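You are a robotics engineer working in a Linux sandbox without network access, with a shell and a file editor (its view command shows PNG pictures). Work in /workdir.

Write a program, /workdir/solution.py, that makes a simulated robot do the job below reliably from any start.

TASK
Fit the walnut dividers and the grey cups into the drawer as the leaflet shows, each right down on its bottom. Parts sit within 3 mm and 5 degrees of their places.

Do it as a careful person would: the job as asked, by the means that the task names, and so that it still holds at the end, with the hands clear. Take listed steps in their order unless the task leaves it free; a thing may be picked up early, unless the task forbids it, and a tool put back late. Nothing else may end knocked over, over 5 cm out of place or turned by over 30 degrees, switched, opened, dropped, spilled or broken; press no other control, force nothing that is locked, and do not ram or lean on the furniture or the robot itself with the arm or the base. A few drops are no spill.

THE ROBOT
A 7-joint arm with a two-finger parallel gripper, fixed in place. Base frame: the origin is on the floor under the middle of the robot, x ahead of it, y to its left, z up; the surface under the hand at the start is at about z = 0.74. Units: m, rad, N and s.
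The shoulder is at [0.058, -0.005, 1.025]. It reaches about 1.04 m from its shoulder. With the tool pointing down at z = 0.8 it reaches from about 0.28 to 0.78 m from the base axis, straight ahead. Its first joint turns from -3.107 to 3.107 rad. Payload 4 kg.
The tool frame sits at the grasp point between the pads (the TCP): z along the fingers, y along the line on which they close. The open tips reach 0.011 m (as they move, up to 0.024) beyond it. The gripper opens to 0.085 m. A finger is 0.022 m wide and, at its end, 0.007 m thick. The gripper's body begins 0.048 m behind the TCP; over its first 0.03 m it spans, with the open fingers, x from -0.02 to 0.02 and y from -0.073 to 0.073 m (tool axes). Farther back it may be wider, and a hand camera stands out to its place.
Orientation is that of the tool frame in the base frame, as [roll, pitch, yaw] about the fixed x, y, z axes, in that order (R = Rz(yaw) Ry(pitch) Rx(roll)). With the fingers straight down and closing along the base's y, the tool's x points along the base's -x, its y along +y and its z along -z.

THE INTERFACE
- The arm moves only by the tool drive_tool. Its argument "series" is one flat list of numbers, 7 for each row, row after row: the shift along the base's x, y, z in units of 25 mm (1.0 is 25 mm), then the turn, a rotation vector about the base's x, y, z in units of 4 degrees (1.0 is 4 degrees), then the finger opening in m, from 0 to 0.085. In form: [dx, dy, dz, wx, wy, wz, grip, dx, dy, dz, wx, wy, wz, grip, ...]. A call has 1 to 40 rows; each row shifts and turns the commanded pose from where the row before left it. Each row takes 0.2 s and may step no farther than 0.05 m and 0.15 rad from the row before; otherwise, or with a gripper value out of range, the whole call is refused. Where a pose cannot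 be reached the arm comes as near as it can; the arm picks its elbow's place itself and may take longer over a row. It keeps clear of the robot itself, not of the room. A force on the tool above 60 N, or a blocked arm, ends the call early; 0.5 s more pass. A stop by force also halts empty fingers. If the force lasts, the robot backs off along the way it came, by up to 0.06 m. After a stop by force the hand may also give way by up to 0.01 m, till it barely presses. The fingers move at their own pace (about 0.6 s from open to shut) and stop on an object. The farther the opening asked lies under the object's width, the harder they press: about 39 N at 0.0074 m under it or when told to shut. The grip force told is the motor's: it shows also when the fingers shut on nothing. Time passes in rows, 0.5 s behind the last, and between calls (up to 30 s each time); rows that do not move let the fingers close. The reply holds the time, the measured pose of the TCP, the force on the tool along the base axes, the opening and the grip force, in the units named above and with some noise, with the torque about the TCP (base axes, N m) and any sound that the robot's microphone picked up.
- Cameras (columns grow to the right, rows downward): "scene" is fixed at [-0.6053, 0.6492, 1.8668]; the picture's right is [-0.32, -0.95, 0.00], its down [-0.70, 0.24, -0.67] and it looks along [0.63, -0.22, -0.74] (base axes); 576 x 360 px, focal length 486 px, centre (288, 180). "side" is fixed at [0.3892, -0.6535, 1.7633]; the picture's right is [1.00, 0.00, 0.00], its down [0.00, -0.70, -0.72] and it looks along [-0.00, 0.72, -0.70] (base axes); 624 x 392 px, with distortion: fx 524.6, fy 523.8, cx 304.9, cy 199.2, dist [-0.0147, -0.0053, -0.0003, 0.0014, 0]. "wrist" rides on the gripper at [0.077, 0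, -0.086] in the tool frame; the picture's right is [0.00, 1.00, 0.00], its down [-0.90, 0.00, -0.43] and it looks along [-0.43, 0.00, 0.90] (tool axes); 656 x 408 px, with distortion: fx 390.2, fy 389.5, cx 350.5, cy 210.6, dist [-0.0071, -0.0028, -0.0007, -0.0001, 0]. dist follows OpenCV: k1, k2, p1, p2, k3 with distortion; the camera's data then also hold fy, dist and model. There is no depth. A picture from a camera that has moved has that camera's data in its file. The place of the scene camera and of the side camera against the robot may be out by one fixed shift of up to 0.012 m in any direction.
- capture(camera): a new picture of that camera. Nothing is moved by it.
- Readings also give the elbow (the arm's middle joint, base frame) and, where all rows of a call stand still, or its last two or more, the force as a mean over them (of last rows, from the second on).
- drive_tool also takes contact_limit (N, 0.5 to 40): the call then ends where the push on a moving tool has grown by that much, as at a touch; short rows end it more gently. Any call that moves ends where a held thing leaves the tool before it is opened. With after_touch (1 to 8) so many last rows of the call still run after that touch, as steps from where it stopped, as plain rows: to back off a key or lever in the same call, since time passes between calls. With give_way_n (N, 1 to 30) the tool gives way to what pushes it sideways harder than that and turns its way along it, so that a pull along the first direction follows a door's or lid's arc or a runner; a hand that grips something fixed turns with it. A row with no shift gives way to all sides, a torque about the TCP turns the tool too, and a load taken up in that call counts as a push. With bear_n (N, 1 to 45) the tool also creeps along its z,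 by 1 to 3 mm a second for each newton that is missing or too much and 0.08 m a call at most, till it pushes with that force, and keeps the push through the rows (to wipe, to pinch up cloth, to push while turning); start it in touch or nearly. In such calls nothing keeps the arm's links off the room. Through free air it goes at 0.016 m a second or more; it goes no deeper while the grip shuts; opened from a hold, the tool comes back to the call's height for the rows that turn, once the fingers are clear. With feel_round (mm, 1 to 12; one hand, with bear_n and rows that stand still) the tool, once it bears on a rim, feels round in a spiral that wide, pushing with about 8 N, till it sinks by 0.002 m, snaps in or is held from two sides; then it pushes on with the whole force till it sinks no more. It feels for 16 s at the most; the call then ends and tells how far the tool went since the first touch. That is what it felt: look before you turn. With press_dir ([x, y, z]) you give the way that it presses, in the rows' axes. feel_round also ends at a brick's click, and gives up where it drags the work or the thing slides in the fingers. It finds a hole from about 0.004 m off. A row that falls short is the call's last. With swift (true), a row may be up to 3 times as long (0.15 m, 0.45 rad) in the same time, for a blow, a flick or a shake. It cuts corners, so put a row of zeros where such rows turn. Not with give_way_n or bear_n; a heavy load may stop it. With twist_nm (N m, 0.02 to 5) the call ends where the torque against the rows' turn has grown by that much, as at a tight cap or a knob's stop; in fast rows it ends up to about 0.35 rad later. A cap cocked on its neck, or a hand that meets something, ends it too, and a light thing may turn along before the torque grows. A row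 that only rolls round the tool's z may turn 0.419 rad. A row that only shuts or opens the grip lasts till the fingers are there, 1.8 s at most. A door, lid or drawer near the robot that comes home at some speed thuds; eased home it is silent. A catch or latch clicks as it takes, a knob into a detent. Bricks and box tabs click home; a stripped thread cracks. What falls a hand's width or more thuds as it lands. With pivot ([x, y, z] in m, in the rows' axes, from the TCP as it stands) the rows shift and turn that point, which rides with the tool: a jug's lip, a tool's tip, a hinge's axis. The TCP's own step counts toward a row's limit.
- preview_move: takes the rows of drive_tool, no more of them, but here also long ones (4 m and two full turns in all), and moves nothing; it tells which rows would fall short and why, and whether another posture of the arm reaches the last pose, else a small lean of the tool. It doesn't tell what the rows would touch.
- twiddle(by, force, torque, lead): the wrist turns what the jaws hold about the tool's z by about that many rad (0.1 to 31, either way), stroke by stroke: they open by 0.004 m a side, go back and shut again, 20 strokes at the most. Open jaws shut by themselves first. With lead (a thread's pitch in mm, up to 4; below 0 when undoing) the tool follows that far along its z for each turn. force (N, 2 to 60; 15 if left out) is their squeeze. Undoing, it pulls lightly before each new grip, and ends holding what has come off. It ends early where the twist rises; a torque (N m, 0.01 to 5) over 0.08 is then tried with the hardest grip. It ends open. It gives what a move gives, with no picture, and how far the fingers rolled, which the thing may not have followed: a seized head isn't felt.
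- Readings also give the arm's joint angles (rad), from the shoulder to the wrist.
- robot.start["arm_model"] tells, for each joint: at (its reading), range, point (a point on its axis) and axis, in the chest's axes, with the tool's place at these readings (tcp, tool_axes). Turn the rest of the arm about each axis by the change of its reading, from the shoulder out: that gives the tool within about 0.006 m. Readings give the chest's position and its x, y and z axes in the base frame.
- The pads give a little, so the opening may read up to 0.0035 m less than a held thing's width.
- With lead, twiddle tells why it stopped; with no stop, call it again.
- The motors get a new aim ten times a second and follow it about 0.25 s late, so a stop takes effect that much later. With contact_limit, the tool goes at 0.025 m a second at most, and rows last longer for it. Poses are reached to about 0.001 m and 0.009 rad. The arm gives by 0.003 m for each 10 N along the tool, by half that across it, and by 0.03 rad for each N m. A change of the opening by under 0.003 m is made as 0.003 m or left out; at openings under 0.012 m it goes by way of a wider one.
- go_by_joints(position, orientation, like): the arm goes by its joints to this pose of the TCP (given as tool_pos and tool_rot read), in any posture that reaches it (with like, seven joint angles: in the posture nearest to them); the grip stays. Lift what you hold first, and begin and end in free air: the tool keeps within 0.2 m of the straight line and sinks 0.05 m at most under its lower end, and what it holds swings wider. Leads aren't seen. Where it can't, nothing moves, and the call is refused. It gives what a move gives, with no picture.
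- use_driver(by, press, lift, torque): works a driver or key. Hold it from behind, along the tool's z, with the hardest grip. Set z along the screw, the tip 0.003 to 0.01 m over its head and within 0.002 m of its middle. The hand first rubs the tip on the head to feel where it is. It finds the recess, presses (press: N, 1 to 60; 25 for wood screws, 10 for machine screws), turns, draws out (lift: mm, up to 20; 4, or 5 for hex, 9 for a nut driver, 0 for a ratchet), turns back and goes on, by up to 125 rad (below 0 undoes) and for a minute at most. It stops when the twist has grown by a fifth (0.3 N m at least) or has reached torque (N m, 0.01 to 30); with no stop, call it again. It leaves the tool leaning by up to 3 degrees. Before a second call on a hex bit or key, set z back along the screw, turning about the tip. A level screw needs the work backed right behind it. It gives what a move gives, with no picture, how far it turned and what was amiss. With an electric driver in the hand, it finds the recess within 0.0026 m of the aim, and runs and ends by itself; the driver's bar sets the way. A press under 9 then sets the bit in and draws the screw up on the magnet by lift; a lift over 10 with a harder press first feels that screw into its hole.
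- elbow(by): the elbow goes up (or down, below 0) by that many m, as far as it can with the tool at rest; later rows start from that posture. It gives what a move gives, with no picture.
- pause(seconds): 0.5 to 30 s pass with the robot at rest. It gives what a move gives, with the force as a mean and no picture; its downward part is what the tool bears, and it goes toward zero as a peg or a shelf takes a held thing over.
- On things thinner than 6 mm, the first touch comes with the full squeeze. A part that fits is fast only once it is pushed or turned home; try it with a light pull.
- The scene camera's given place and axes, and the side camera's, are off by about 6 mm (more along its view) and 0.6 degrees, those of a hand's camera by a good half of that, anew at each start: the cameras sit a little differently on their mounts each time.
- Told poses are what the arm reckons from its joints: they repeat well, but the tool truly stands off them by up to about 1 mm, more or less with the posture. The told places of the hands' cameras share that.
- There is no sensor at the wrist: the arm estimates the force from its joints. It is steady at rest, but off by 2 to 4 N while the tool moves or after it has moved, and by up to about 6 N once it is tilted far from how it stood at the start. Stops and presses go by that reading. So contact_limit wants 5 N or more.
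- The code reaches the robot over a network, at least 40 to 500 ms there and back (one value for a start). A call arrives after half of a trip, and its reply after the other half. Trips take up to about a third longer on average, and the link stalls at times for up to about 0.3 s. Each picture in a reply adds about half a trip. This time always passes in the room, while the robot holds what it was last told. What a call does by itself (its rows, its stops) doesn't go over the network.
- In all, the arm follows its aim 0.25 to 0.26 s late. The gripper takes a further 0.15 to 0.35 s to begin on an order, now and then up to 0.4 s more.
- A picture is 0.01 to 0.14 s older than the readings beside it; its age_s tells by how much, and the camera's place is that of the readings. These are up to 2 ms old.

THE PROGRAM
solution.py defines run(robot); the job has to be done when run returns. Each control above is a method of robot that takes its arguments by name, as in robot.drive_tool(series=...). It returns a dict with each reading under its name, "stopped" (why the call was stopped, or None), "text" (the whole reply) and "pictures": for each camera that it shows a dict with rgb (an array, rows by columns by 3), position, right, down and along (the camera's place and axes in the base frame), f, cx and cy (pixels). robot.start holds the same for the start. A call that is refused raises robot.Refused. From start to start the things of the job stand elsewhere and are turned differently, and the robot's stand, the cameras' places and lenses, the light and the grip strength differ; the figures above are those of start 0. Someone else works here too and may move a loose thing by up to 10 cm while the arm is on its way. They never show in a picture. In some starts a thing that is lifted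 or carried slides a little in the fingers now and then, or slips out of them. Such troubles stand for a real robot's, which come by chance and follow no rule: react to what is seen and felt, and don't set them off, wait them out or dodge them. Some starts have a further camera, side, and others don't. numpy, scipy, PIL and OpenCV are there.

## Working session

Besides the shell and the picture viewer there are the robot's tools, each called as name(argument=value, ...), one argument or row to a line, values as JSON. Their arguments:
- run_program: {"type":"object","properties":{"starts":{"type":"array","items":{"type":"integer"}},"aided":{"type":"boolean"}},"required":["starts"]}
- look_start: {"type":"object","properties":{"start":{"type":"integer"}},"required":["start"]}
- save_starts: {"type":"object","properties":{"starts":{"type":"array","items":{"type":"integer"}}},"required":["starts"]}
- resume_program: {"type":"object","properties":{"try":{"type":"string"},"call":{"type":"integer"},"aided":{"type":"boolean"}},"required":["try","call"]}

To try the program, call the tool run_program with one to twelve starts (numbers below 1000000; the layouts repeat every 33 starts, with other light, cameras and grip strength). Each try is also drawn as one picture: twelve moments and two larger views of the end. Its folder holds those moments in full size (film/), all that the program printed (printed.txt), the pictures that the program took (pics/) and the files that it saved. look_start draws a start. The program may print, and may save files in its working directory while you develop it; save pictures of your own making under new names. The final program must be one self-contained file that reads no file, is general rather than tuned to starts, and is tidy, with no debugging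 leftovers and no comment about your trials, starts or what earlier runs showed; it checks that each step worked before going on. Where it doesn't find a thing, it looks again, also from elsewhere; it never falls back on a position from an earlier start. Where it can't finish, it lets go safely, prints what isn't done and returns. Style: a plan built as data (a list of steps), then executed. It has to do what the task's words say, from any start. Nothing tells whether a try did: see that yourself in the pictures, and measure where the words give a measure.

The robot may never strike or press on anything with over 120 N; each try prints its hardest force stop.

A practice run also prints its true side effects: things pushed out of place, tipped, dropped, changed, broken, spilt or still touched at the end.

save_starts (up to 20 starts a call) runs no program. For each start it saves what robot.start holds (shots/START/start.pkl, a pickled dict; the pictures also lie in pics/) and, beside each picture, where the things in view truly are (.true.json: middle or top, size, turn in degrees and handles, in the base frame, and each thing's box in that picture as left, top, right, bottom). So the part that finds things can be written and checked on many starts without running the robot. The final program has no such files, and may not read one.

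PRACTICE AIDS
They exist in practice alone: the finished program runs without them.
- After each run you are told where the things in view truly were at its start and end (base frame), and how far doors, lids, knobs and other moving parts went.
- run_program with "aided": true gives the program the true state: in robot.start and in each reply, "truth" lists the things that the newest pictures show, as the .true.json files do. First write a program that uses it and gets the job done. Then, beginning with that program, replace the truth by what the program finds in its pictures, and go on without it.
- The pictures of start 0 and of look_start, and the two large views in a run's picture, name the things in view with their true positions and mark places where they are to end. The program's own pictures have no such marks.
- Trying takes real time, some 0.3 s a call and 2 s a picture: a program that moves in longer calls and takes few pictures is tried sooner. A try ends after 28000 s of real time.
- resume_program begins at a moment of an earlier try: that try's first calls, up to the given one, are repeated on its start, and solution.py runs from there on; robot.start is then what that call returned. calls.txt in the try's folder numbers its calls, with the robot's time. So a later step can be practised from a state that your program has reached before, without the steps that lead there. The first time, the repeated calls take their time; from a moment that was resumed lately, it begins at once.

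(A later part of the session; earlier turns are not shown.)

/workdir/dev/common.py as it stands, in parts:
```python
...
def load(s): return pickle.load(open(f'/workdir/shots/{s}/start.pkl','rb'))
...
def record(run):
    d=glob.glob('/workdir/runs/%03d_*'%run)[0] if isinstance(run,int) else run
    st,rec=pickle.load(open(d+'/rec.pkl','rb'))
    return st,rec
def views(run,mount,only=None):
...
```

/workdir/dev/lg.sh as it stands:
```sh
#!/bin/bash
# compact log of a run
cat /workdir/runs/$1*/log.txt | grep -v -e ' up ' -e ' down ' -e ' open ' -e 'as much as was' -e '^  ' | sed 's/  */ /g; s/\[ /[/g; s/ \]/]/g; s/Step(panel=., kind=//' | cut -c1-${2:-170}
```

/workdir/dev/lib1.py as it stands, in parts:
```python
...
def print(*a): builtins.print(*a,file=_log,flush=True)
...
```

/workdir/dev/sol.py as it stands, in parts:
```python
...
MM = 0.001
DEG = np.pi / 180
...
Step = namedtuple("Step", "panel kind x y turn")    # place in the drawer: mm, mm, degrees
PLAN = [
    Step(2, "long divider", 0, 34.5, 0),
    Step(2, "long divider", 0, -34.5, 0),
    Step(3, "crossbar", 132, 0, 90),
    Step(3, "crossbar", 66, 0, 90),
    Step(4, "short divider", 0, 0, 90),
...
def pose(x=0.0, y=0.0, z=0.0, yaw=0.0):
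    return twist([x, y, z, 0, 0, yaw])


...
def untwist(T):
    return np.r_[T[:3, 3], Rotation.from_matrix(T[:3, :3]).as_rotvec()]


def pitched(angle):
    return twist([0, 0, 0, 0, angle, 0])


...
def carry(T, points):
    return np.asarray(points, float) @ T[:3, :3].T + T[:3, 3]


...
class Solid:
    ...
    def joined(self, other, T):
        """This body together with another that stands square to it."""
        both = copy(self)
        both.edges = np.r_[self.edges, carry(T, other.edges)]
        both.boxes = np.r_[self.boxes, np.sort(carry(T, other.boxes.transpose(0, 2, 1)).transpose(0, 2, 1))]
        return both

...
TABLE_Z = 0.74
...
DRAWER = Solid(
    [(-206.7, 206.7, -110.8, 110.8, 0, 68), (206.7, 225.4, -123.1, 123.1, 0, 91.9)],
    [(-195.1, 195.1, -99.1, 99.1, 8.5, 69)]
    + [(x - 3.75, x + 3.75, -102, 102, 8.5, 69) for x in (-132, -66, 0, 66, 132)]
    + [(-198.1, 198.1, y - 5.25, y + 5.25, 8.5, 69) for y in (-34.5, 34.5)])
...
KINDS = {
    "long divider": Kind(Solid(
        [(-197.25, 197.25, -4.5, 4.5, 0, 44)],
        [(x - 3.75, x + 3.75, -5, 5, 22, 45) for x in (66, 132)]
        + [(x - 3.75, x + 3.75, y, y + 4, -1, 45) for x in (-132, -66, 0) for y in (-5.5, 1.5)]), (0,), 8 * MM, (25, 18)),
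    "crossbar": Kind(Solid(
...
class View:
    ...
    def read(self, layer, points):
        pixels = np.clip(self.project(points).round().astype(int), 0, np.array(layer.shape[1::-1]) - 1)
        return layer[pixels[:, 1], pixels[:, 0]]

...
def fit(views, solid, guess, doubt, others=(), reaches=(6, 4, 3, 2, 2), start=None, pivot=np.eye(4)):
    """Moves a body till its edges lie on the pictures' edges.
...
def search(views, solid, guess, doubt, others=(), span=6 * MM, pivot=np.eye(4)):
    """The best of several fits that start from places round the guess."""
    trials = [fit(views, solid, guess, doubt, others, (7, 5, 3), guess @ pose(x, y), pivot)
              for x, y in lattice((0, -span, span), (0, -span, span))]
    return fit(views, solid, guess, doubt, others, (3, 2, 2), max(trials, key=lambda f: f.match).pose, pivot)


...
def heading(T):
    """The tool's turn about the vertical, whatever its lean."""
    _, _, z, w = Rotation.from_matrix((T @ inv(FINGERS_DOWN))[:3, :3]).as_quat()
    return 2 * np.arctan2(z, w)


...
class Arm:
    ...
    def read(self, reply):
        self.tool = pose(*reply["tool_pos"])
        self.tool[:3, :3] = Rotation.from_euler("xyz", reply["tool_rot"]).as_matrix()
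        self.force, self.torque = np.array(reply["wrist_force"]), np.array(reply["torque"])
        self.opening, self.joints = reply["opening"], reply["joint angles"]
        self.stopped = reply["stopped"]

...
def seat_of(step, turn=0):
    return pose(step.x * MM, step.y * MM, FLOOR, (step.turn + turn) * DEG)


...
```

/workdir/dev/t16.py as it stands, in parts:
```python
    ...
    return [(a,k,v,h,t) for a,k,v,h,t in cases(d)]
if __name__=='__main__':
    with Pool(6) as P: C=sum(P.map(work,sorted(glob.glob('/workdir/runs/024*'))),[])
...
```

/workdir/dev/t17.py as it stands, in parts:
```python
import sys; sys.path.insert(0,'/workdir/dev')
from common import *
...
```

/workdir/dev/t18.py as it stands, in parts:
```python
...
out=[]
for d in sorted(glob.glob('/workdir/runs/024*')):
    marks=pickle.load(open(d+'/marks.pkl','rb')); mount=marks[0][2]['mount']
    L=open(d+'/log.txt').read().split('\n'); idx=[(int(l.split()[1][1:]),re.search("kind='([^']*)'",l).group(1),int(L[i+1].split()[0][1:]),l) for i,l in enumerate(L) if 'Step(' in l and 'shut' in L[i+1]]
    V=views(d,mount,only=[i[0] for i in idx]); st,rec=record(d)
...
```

View /workdir/v/show.png

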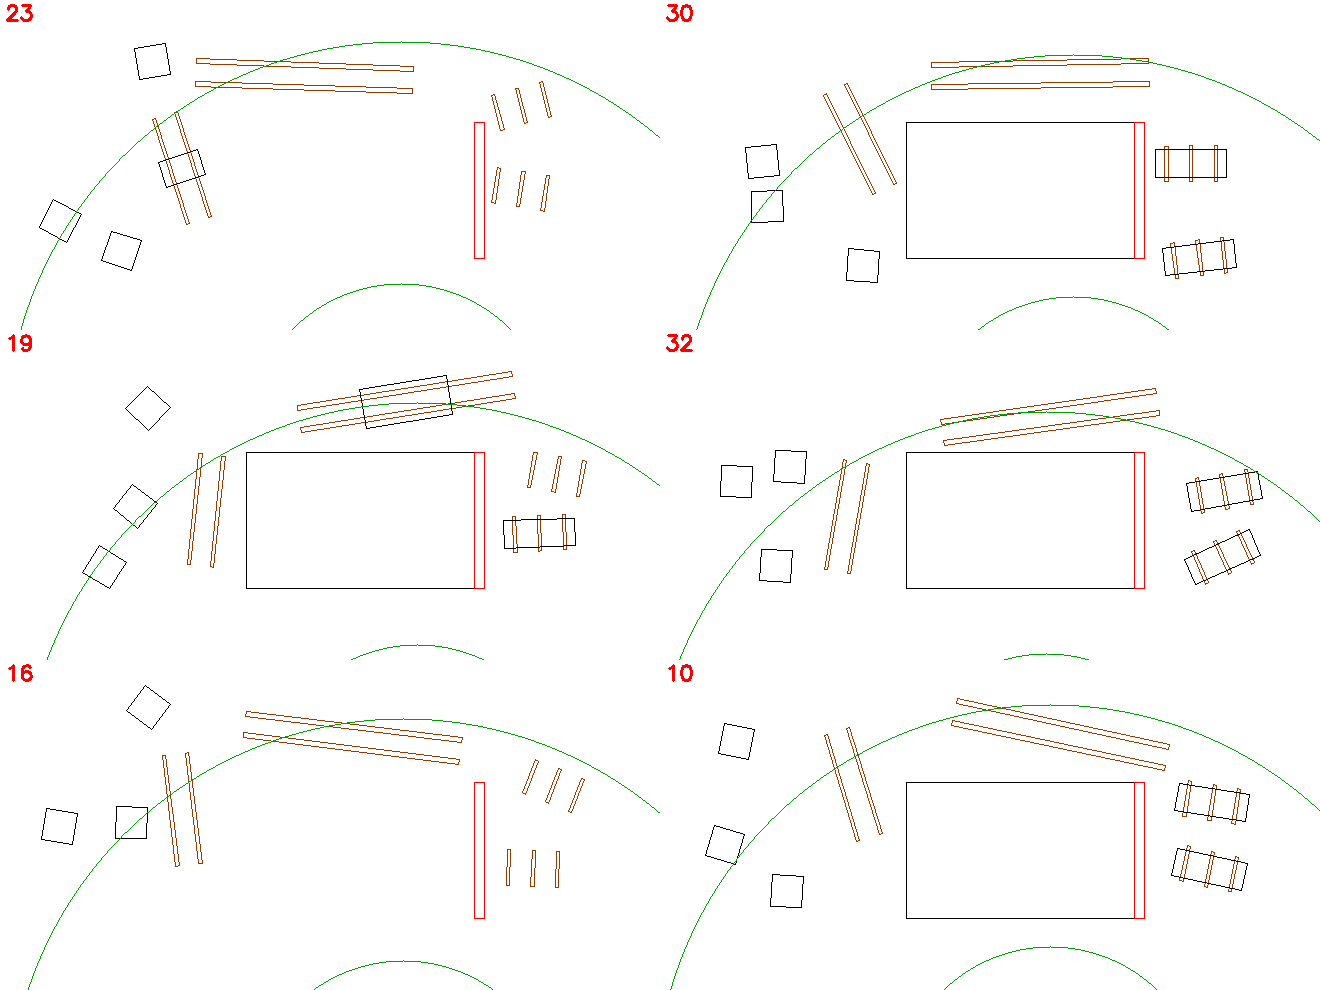

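```bash
cd /workdir/dev; cat > t19.py <<'E'
# all in-hand pictures of each carry: slide / swivel hypotheses against the truth
import sys,re; sys.path.insert(0,'/workdir/dev')
from common import *
import sol
from sol import *
from multiprocessing import Pool
sol.note=lambda *a:None
U=np.repeat([MM,DEG],3)
SLIDE,SWIVEL=(0.3,1,8,0.1,0.3,0.4),(0.3,1,0.3,0.1,8,0.4)
def cases(d):
    marks=pickle.load(open(d+'/marks.pkl','rb')); mount=marks[0][2]['mount']
    st,rec=record(d); L=open(d+'/log.txt').read().split('\n'); out=[]; seen=None
    V=views(d,mount)
    for i,l in enumerate(L):
        if 'MARK' in l:
            k=int(l.split()[3]); filled=DRAWER
            for s in PLAN[:k]: filled=filled.joined(KINDS[s.kind].solid,seat_of(s))
            drawer=marks[k][1]['drawer']
        if 'Step(' in l and 'shut' in L[i+1]:
            kind=re.search("kind='([^']*)'",l).group(1); p0=int(l.split()[1][1:]); c=int(L[i+1].split()[0][1:])
            r=rec[c-1][2]; T=pose(*r['tool_pos']); T[:3,:3]=Rotation.from_euler('xyz',r['tool_rot']).as_matrix()
            v0=V[p0-1]; K=KINDS[kind]; hz=K.solid.bounds[2,1]/2
            t0=min(v0.truth,key=lambda t:norm(np.array(t['centre'])-T[:3,3])+('block' in t['name']))
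            f=search([v0],K.solid,pose(*t0['centre'][:2],TABLE_Z+K.foot,(t0['yaw']*DEG if kind=='long divider' else heading(T))),(5,5,.3,.1,.1,4),span=4*MM)
            P=f.pose.copy(); P[:2,3]=(P[:2,3]+t0['centre'][:2])/2
            seen=inv(T)@P; seen[1,3]=0; n=0; zs=0; tz0=0; centre=carry(inv(T),t0['centre'])
        if 'hand' in l and seen is not None:
            v=V[int(l.split()[1][1:])-1]; guess=v.tool@seen; pivot=pose(*carry(inv(seen),[0,0,.02])); others=[(filled,drawer)] if n else []
            t=min(v.truth,key=lambda t:norm(np.array(t['centre'])-carry(guess,[0,0,hz])))
            tz=(t['centre'][2]-carry(v.tool,centre)[2])/MM
            trials=[(SWIVEL,pitched(a*DEG)) for a in (0,-4,4,-8,8)]+[(SLIDE,pose(z=-z*MM)) for z in (0,4,8,12,16)]
            F=[fit([v],K.solid,guess,db,others,(7,5,3,2,2),guess@pivot@m@inv(pivot),pivot) for db,m in trials]
            ch=np.array([untwist(inv(guess@pivot)@f.pose@pivot)/U for f in F]); M=np.array([f.match for f in F])
            j=np.argmax(M-0.012*abs(ch[:,2])-0.012*abs(ch[:,4])*np.sqrt(K.solid.bounds[0,1]/.032)) if n else 5+np.argmax(M[5:]-0.005*abs(ch[5:,2]))
            seen=inv(v.tool)@F[j].pose; zs+=ch[j,2]
            out.append((d[-7:],l.split()[1],kind,n,tz,t['tilt'],zs,j,ch,M)); n+=1
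    return out
if __name__=='__main__':
    with Pool(2,maxtasksperchild=1) as P: C=sum(P.map(cases,sorted(glob.glob('/workdir/runs/024*')),1),[])
    pickle.dump(C,open('/tmp/hyp.pkl','wb')); print(len(C))
E
time OMP_NUM_THREADS=1 python3 t19.py; python3 - <<'E'
import pickle,numpy as np
np.set_printoptions(precision=2,suppress=True,linewidth=200)
C=pickle.load(open('/tmp/hyp.pkl','rb')); last=None; E={}
for name,p,kind,n,tz,tilt,zs,j,ch,M in C:
    dt=tz-(last if n else 0); last=tz
    if n and abs(dt)<1.6 and tilt<1: E.setdefault(kind,[]).append([ch[j,2],ch[j,4],M[j]])
    if (n and (abs(dt)>1.6 or abs(ch[j,2])>1.2 or abs(ch[j,4])>1.5)) or (n==0 and (abs(zs-tz)>3 or M[:5].max()>M[j]+.05)):
        a=np.argmax(M[:5]); b=5+np.argmax(M[5:])
        print(name,p,kind[:2],n,'true dz %.1f tilt %d | pick %s dz %.1f p %.1f m %.2f | swivel %.1f %.2f slide %.1f %.2f | total %.1f true %.1f'%(dt,tilt,'SL' if j>4 else 'sw',ch[j,2],ch[j,4],M[j],ch[a,4],M[a],ch[b,2],M[b],zs,tz))
for k,v in E.items(): print(k,len(v),np.mean(v,0),np.std(v,0),np.min(v,0))
E
```

```text
534
_start1 p26 cr 2 true dz 1.0 tilt 0 | pick SL dz 1.2 p -0.1 m 0.94 | swivel -2.0 0.93 slide 1.2 0.94 | total -6.2 true -5.4
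_start1 p28 cr 4 true dz 0.1 tilt 0 | pick SL dz -5.8 p 0.0 m 0.97 | swivel 5.0 0.97 slide -5.8 0.97 | total -12.0 true -5.9
_start1 p82 sh 3 true dz -1.4 tilt 0 | pick SL dz -12.3 p -0.0 m 0.33 | swivel -0.0 0.00 slide -12.3 0.33 | total -13.3 true -1.5
_start1 p83 sh 4 true dz -0.3 tilt 0 | pick SL dz -11.4 p -0.0 m 1.00 | swivel 7.5 0.25 slide -11.4 1.00 | total -24.8 true -1.8
_start1 p84 sh 5 true dz 0.3 tilt 0 | pick sw dz -0.0 p -3.3 m 1.00 | swivel -3.3 1.00 slide 0.2 0.67 | total -24.8 true -1.5
_start1 p88 sh 9 true dz 0.0 tilt 0 | pick sw dz 0.0 p 2.1 m 1.00 | swivel -3.8 1.00 slide -2.5 1.00 | total -23.9 true -1.5
start10 p16 lo 0 true dz 0.4 tilt 1 | pick SL dz -5.3 p 0.2 m 0.69 | swivel -0.4 0.26 slide -5.3 0.69 | total -5.3 true 0.4
start10 p17 lo 1 true dz 0.4 tilt 0 | pick SL dz 4.6 p -0.3 m 0.91 | swivel 0.3 0.76 slide 4.6 0.91 | total -0.7 true 0.8
start10 p128 cu 3 true dz -5.8 tilt 0 | pick SL dz -5.5 p 0.2 m 0.76 | swivel 9.6 0.57 slide -5.5 0.76 | total -6.0 true -5.4
start11 p52 sh 0 true dz 0.2 tilt 0 | pick SL dz -4.7 p -0.4 m 0.91 | swivel 3.0 0.80 slide -4.7 0.91 | total -4.7 true 0.2
start12 p49 sh 2 true dz 0.4 tilt 0 | pick SL dz -1.3 p -0.3 m 1.00 | swivel -0.7 0.92 slide -1.3 1.00 | total -1.8 true 0.5
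start12 p59 sh 2 true dz -0.3 tilt 0 | pick SL dz -1.9 p 0.0 m 0.70 | swivel -6.5 0.61 slide -1.9 0.70 | total -1.4 true -0.1
start14 p16 lo 0 true dz 0.1 tilt 0 | pick SL dz -2.4 p 0.0 m 0.84 | swivel -0.2 0.94 slide -2.4 0.84 | total -2.4 true 0.1
start14 p42 sh 0 true dz 0.6 tilt 0 | pick SL dz -5.2 p -0.3 m 0.85 | swivel 4.1 0.70 slide -5.2 0.85 | total -5.2 true 0.6
_start2 p16 lo 0 true dz 0.4 tilt 0 | pick SL dz -2.8 p 0.0 m 0.86 | swivel 1.0 0.81 slide -2.8 0.86 | total -2.8 true 0.4
_start2 p21 lo 1 true dz 0.8 tilt 3 | pick sw dz -0.2 p 2.2 m 0.82 | swivel 2.2 0.82 slide -2.5 0.78 | total -3.1 true 0.4
_start3 p16 lo 0 true dz 0.5 tilt 0 | pick SL dz -3.4 p 0.2 m 0.84 | swivel 0.0 0.87 slide -3.4 0.84 | total -3.4 true 0.5
_start3 p21 lo 1 true dz 0.2 tilt 0 | pick SL dz 2.0 p -0.3 m 0.89 | swivel 0.2 0.84 slide 2.0 0.89 | total -1.1 true 0.1
_start3 p24 cr 0 true dz 0.1 tilt 0 | pick SL dz -4.8 p 0.1 m 0.98 | swivel 4.5 0.99 slide -4.8 0.98 | total -4.8 true 0.1
_start3 p26 cr 2 true dz 0.2 tilt 0 | pick sw dz 0.0 p -1.8 m 0.87 | swivel -1.8 0.87 slide 3.2 0.83 | total -5.9 true -0.4
_start3 p29 cr 0 true dz 0.7 tilt 0 | pick SL dz -2.3 p 0.0 m 0.98 | swivel 1.5 0.95 slide -2.4 0.98 | total -2.3 true 0.7
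_start3 p31 cr 2 true dz -0.3 tilt 0 | pick sw dz -0.0 p -1.6 m 1.00 | swivel -1.6 1.00 slide 1.6 0.98 | total -1.9 true 0.3
_start3 p52 sh 0 true dz -0.0 tilt 0 | pick SL dz 0.5 p -0.1 m 0.74 | swivel -1.0 0.81 slide 0.5 0.74 | total 0.5 true -0.0
_start7 p35 sh 1 true dz 0.5 tilt 0 | pick SL dz -1.7 p 0.2 m 0.96 | swivel 0.7 0.94 slide -1.7 0.96 | total -1.0 true 0.6
_start8 p20 lo 0 true dz -0.1 tilt 0 | pick SL dz -0.2 p 0.5 m 0.80 | swivel 1.4 0.86 slide -0.2 0.80 | total -0.2 true -0.1
_start9 p20 lo 0 true dz 0.4 tilt 0 | pick SL dz -3.3 p -0.6 m 0.87 | swivel 0.9 0.86 slide -3.3 0.87 | total -3.3 true 0.4
_start9 p24 cr 0 true dz 0.4 tilt 0 | pick SL dz -1.4 p -0.0 m 0.92 | swivel 0.6 0.98 slide -1.4 0.92 | total -1.4 true 0.4
_start9 p25 cr 1 true dz 0.5 tilt 4 | pick SL dz 3.9 p -0.1 m 0.94 | swivel -3.8 0.96 slide 3.9 0.94 | total 2.5 true 0.9
_start9 p26 cr 2 true dz 0.2 tilt 3 | pick SL dz 4.4 p -0.1 m 1.00 | swivel -4.4 1.00 slide 4.4 1.00 | total 6.9 true 1.2
_start9 p27 cr 3 true dz 1.1 tilt 2 | pick sw dz -0.1 p -3.4 m 1.00 | swivel -3.5 1.00 slide 3.4 0.96 | total 6.8 true 2.3
_start9 p28 cr 4 true dz 0.1 tilt 4 | pick sw dz -0.1 p -4.3 m 0.98 | swivel -4.3 0.98 slide 4.1 0.93 | total 6.7 true 2.4
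_start9 p29 cr 5 true dz 0.8 tilt 1 | pick SL dz 1.7 p -0.1 m 0.91 | swivel -2.2 0.93 slide 1.7 0.91 | total 8.4 true 3.2
_start9 p30 cr 6 true dz -0.5 tilt 1 | pick sw dz -0.1 p -3.2 m 0.90 | swivel -3.2 0.90 slide 3.1 0.86 | total 8.4 true 2.7
_start9 p36 cr 3 true dz 0.5 tilt 1 | pick SL dz 2.1 p -0.1 m 0.90 | swivel -2.4 0.90 slide 2.1 0.90 | total 1.7 true 1.2
long divider 27 [ 0.17 -0.03  0.91] [0.96 0.39 0.04] [-0.58 -0.76  0.83]
crossbar 53 [-0.05 -0.15  0.97] [0.92 0.36 0.04] [-5.76 -1.77  0.83]
short divider 155 [-0.21  0.04  0.96] [1.37 0.43 0.07] [-12.31  -3.27   0.33]
cup 76 [-0.03  0.02  0.63] [0.19 0.25 0.07] [-0.6  -0.96  0.5 ]
real	1m1.482s
user	1m51.416s
sys	0m1.960s
```

```bash
cd /workdir/runs; for d in 024*; do echo -n "$d: "; grep -A1 "kind='cup'" $d/log.txt | grep shut | awk '{printf "%s/%s ", $4,$NF}'; echo -n " | plate "; grep -A1 "kind='crossbar'" $d/log.txt | grep shut | awk '{printf "%s/%s ", $4,$NF}'; echo; done; cd ../dev; ./lg.sh 024_start1/ 220 | tail -32 | head -30; grep -h 'sink' ../runs/024_start14/log.txt | cut -c1-150 | head -5
```

```text
024_start1: 56.8/17.9 56.8/17.9  | plate 6.0/25.7 6.0/25.4 6.0/25.6 
024_start10: 57.1/18.7 57.1/18.9 56.8/19.0  | plate 5.9/23.5 5.9/23.8 
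024_start11: 57.2/20.1  | plate 5.9/40.4 5.9/40.1 
024_start12: 56.8/5.4 57.2/4.6 56.8/5.2 57.2/4.9  | plate 6.0/20.7 6.0/20.9 
024_start13:  | plate 6.0/26.1 6.0/25.5 
024_start14: 56.8/18.8 57.2/18.1 57.2/18.9  | plate 5.9/31.4 5.9/31.6 
024_start2: 56.7/5.4 56.7/4.5 57.0/4.8  | plate 5.9/18.7 5.9/19.0 
024_start3: 56.8/17.0 56.8/16.1 57.3/16.3  | plate 6.0/43.4 6.0/42.9 
024_start6: 57.2/4.9 56.8/5.0 57.2/4.9  | plate 6.0/20.5 6.0/21.1 
024_start7: 57.2/17.4 57.2/17.2 56.8/17.6 56.8/18.2  | plate 6.0/24.2 6.0/24.9 
024_start8: 57.0/19.5 57.3/18.6 57.0/18.8  | plate 6.1/27.4 6.1/27.5 
024_start9: 57.3/18.1 57.3/18.7 57.3/19.3  | plate 5.9/38.4 5.9/38.2 5.9/38.2 
#42 p17   sink [0. 0.] False [-0.26  0.3   0.61  0.    0.38  0.14] [-1.2 -0.7  0.7]
#61 p21   sink [0. 0.] False [-0.19 -0.16 -0.08 -0.01  0.35 -0.12] [-1.3 -0.3  0.7]
#80 p26   sink [0. 0.] False [ 0.42 -0.1  -0.04 -0.02 -0.92  0.22] [ 0.1 -0.6  0.3]
#98 p31   sink [0. 0.] False [ 0.93  0.01  0.2   0.01 -1.55  0.21] [-0.7 -0.8  3.8]
#114 p35   sink [0. 0.] False [-0.65 -0.34 -0.36 -0.08  0.03 -0.16] [-1.  -0.2  0.8]cat: '/workdir/runs/024_start1/*/log.txt': No such file or directory
```

save_starts(
  starts=[56,89],
)

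```text
shots/56: start.pkl, pics/000_scene.true.json, pics/000_wrist.true.json, pics/000_side.true.json
shots/89: start.pkl, pics/000_scene.true.json, pics/000_wrist.true.json, pics/000_side.true.json
```

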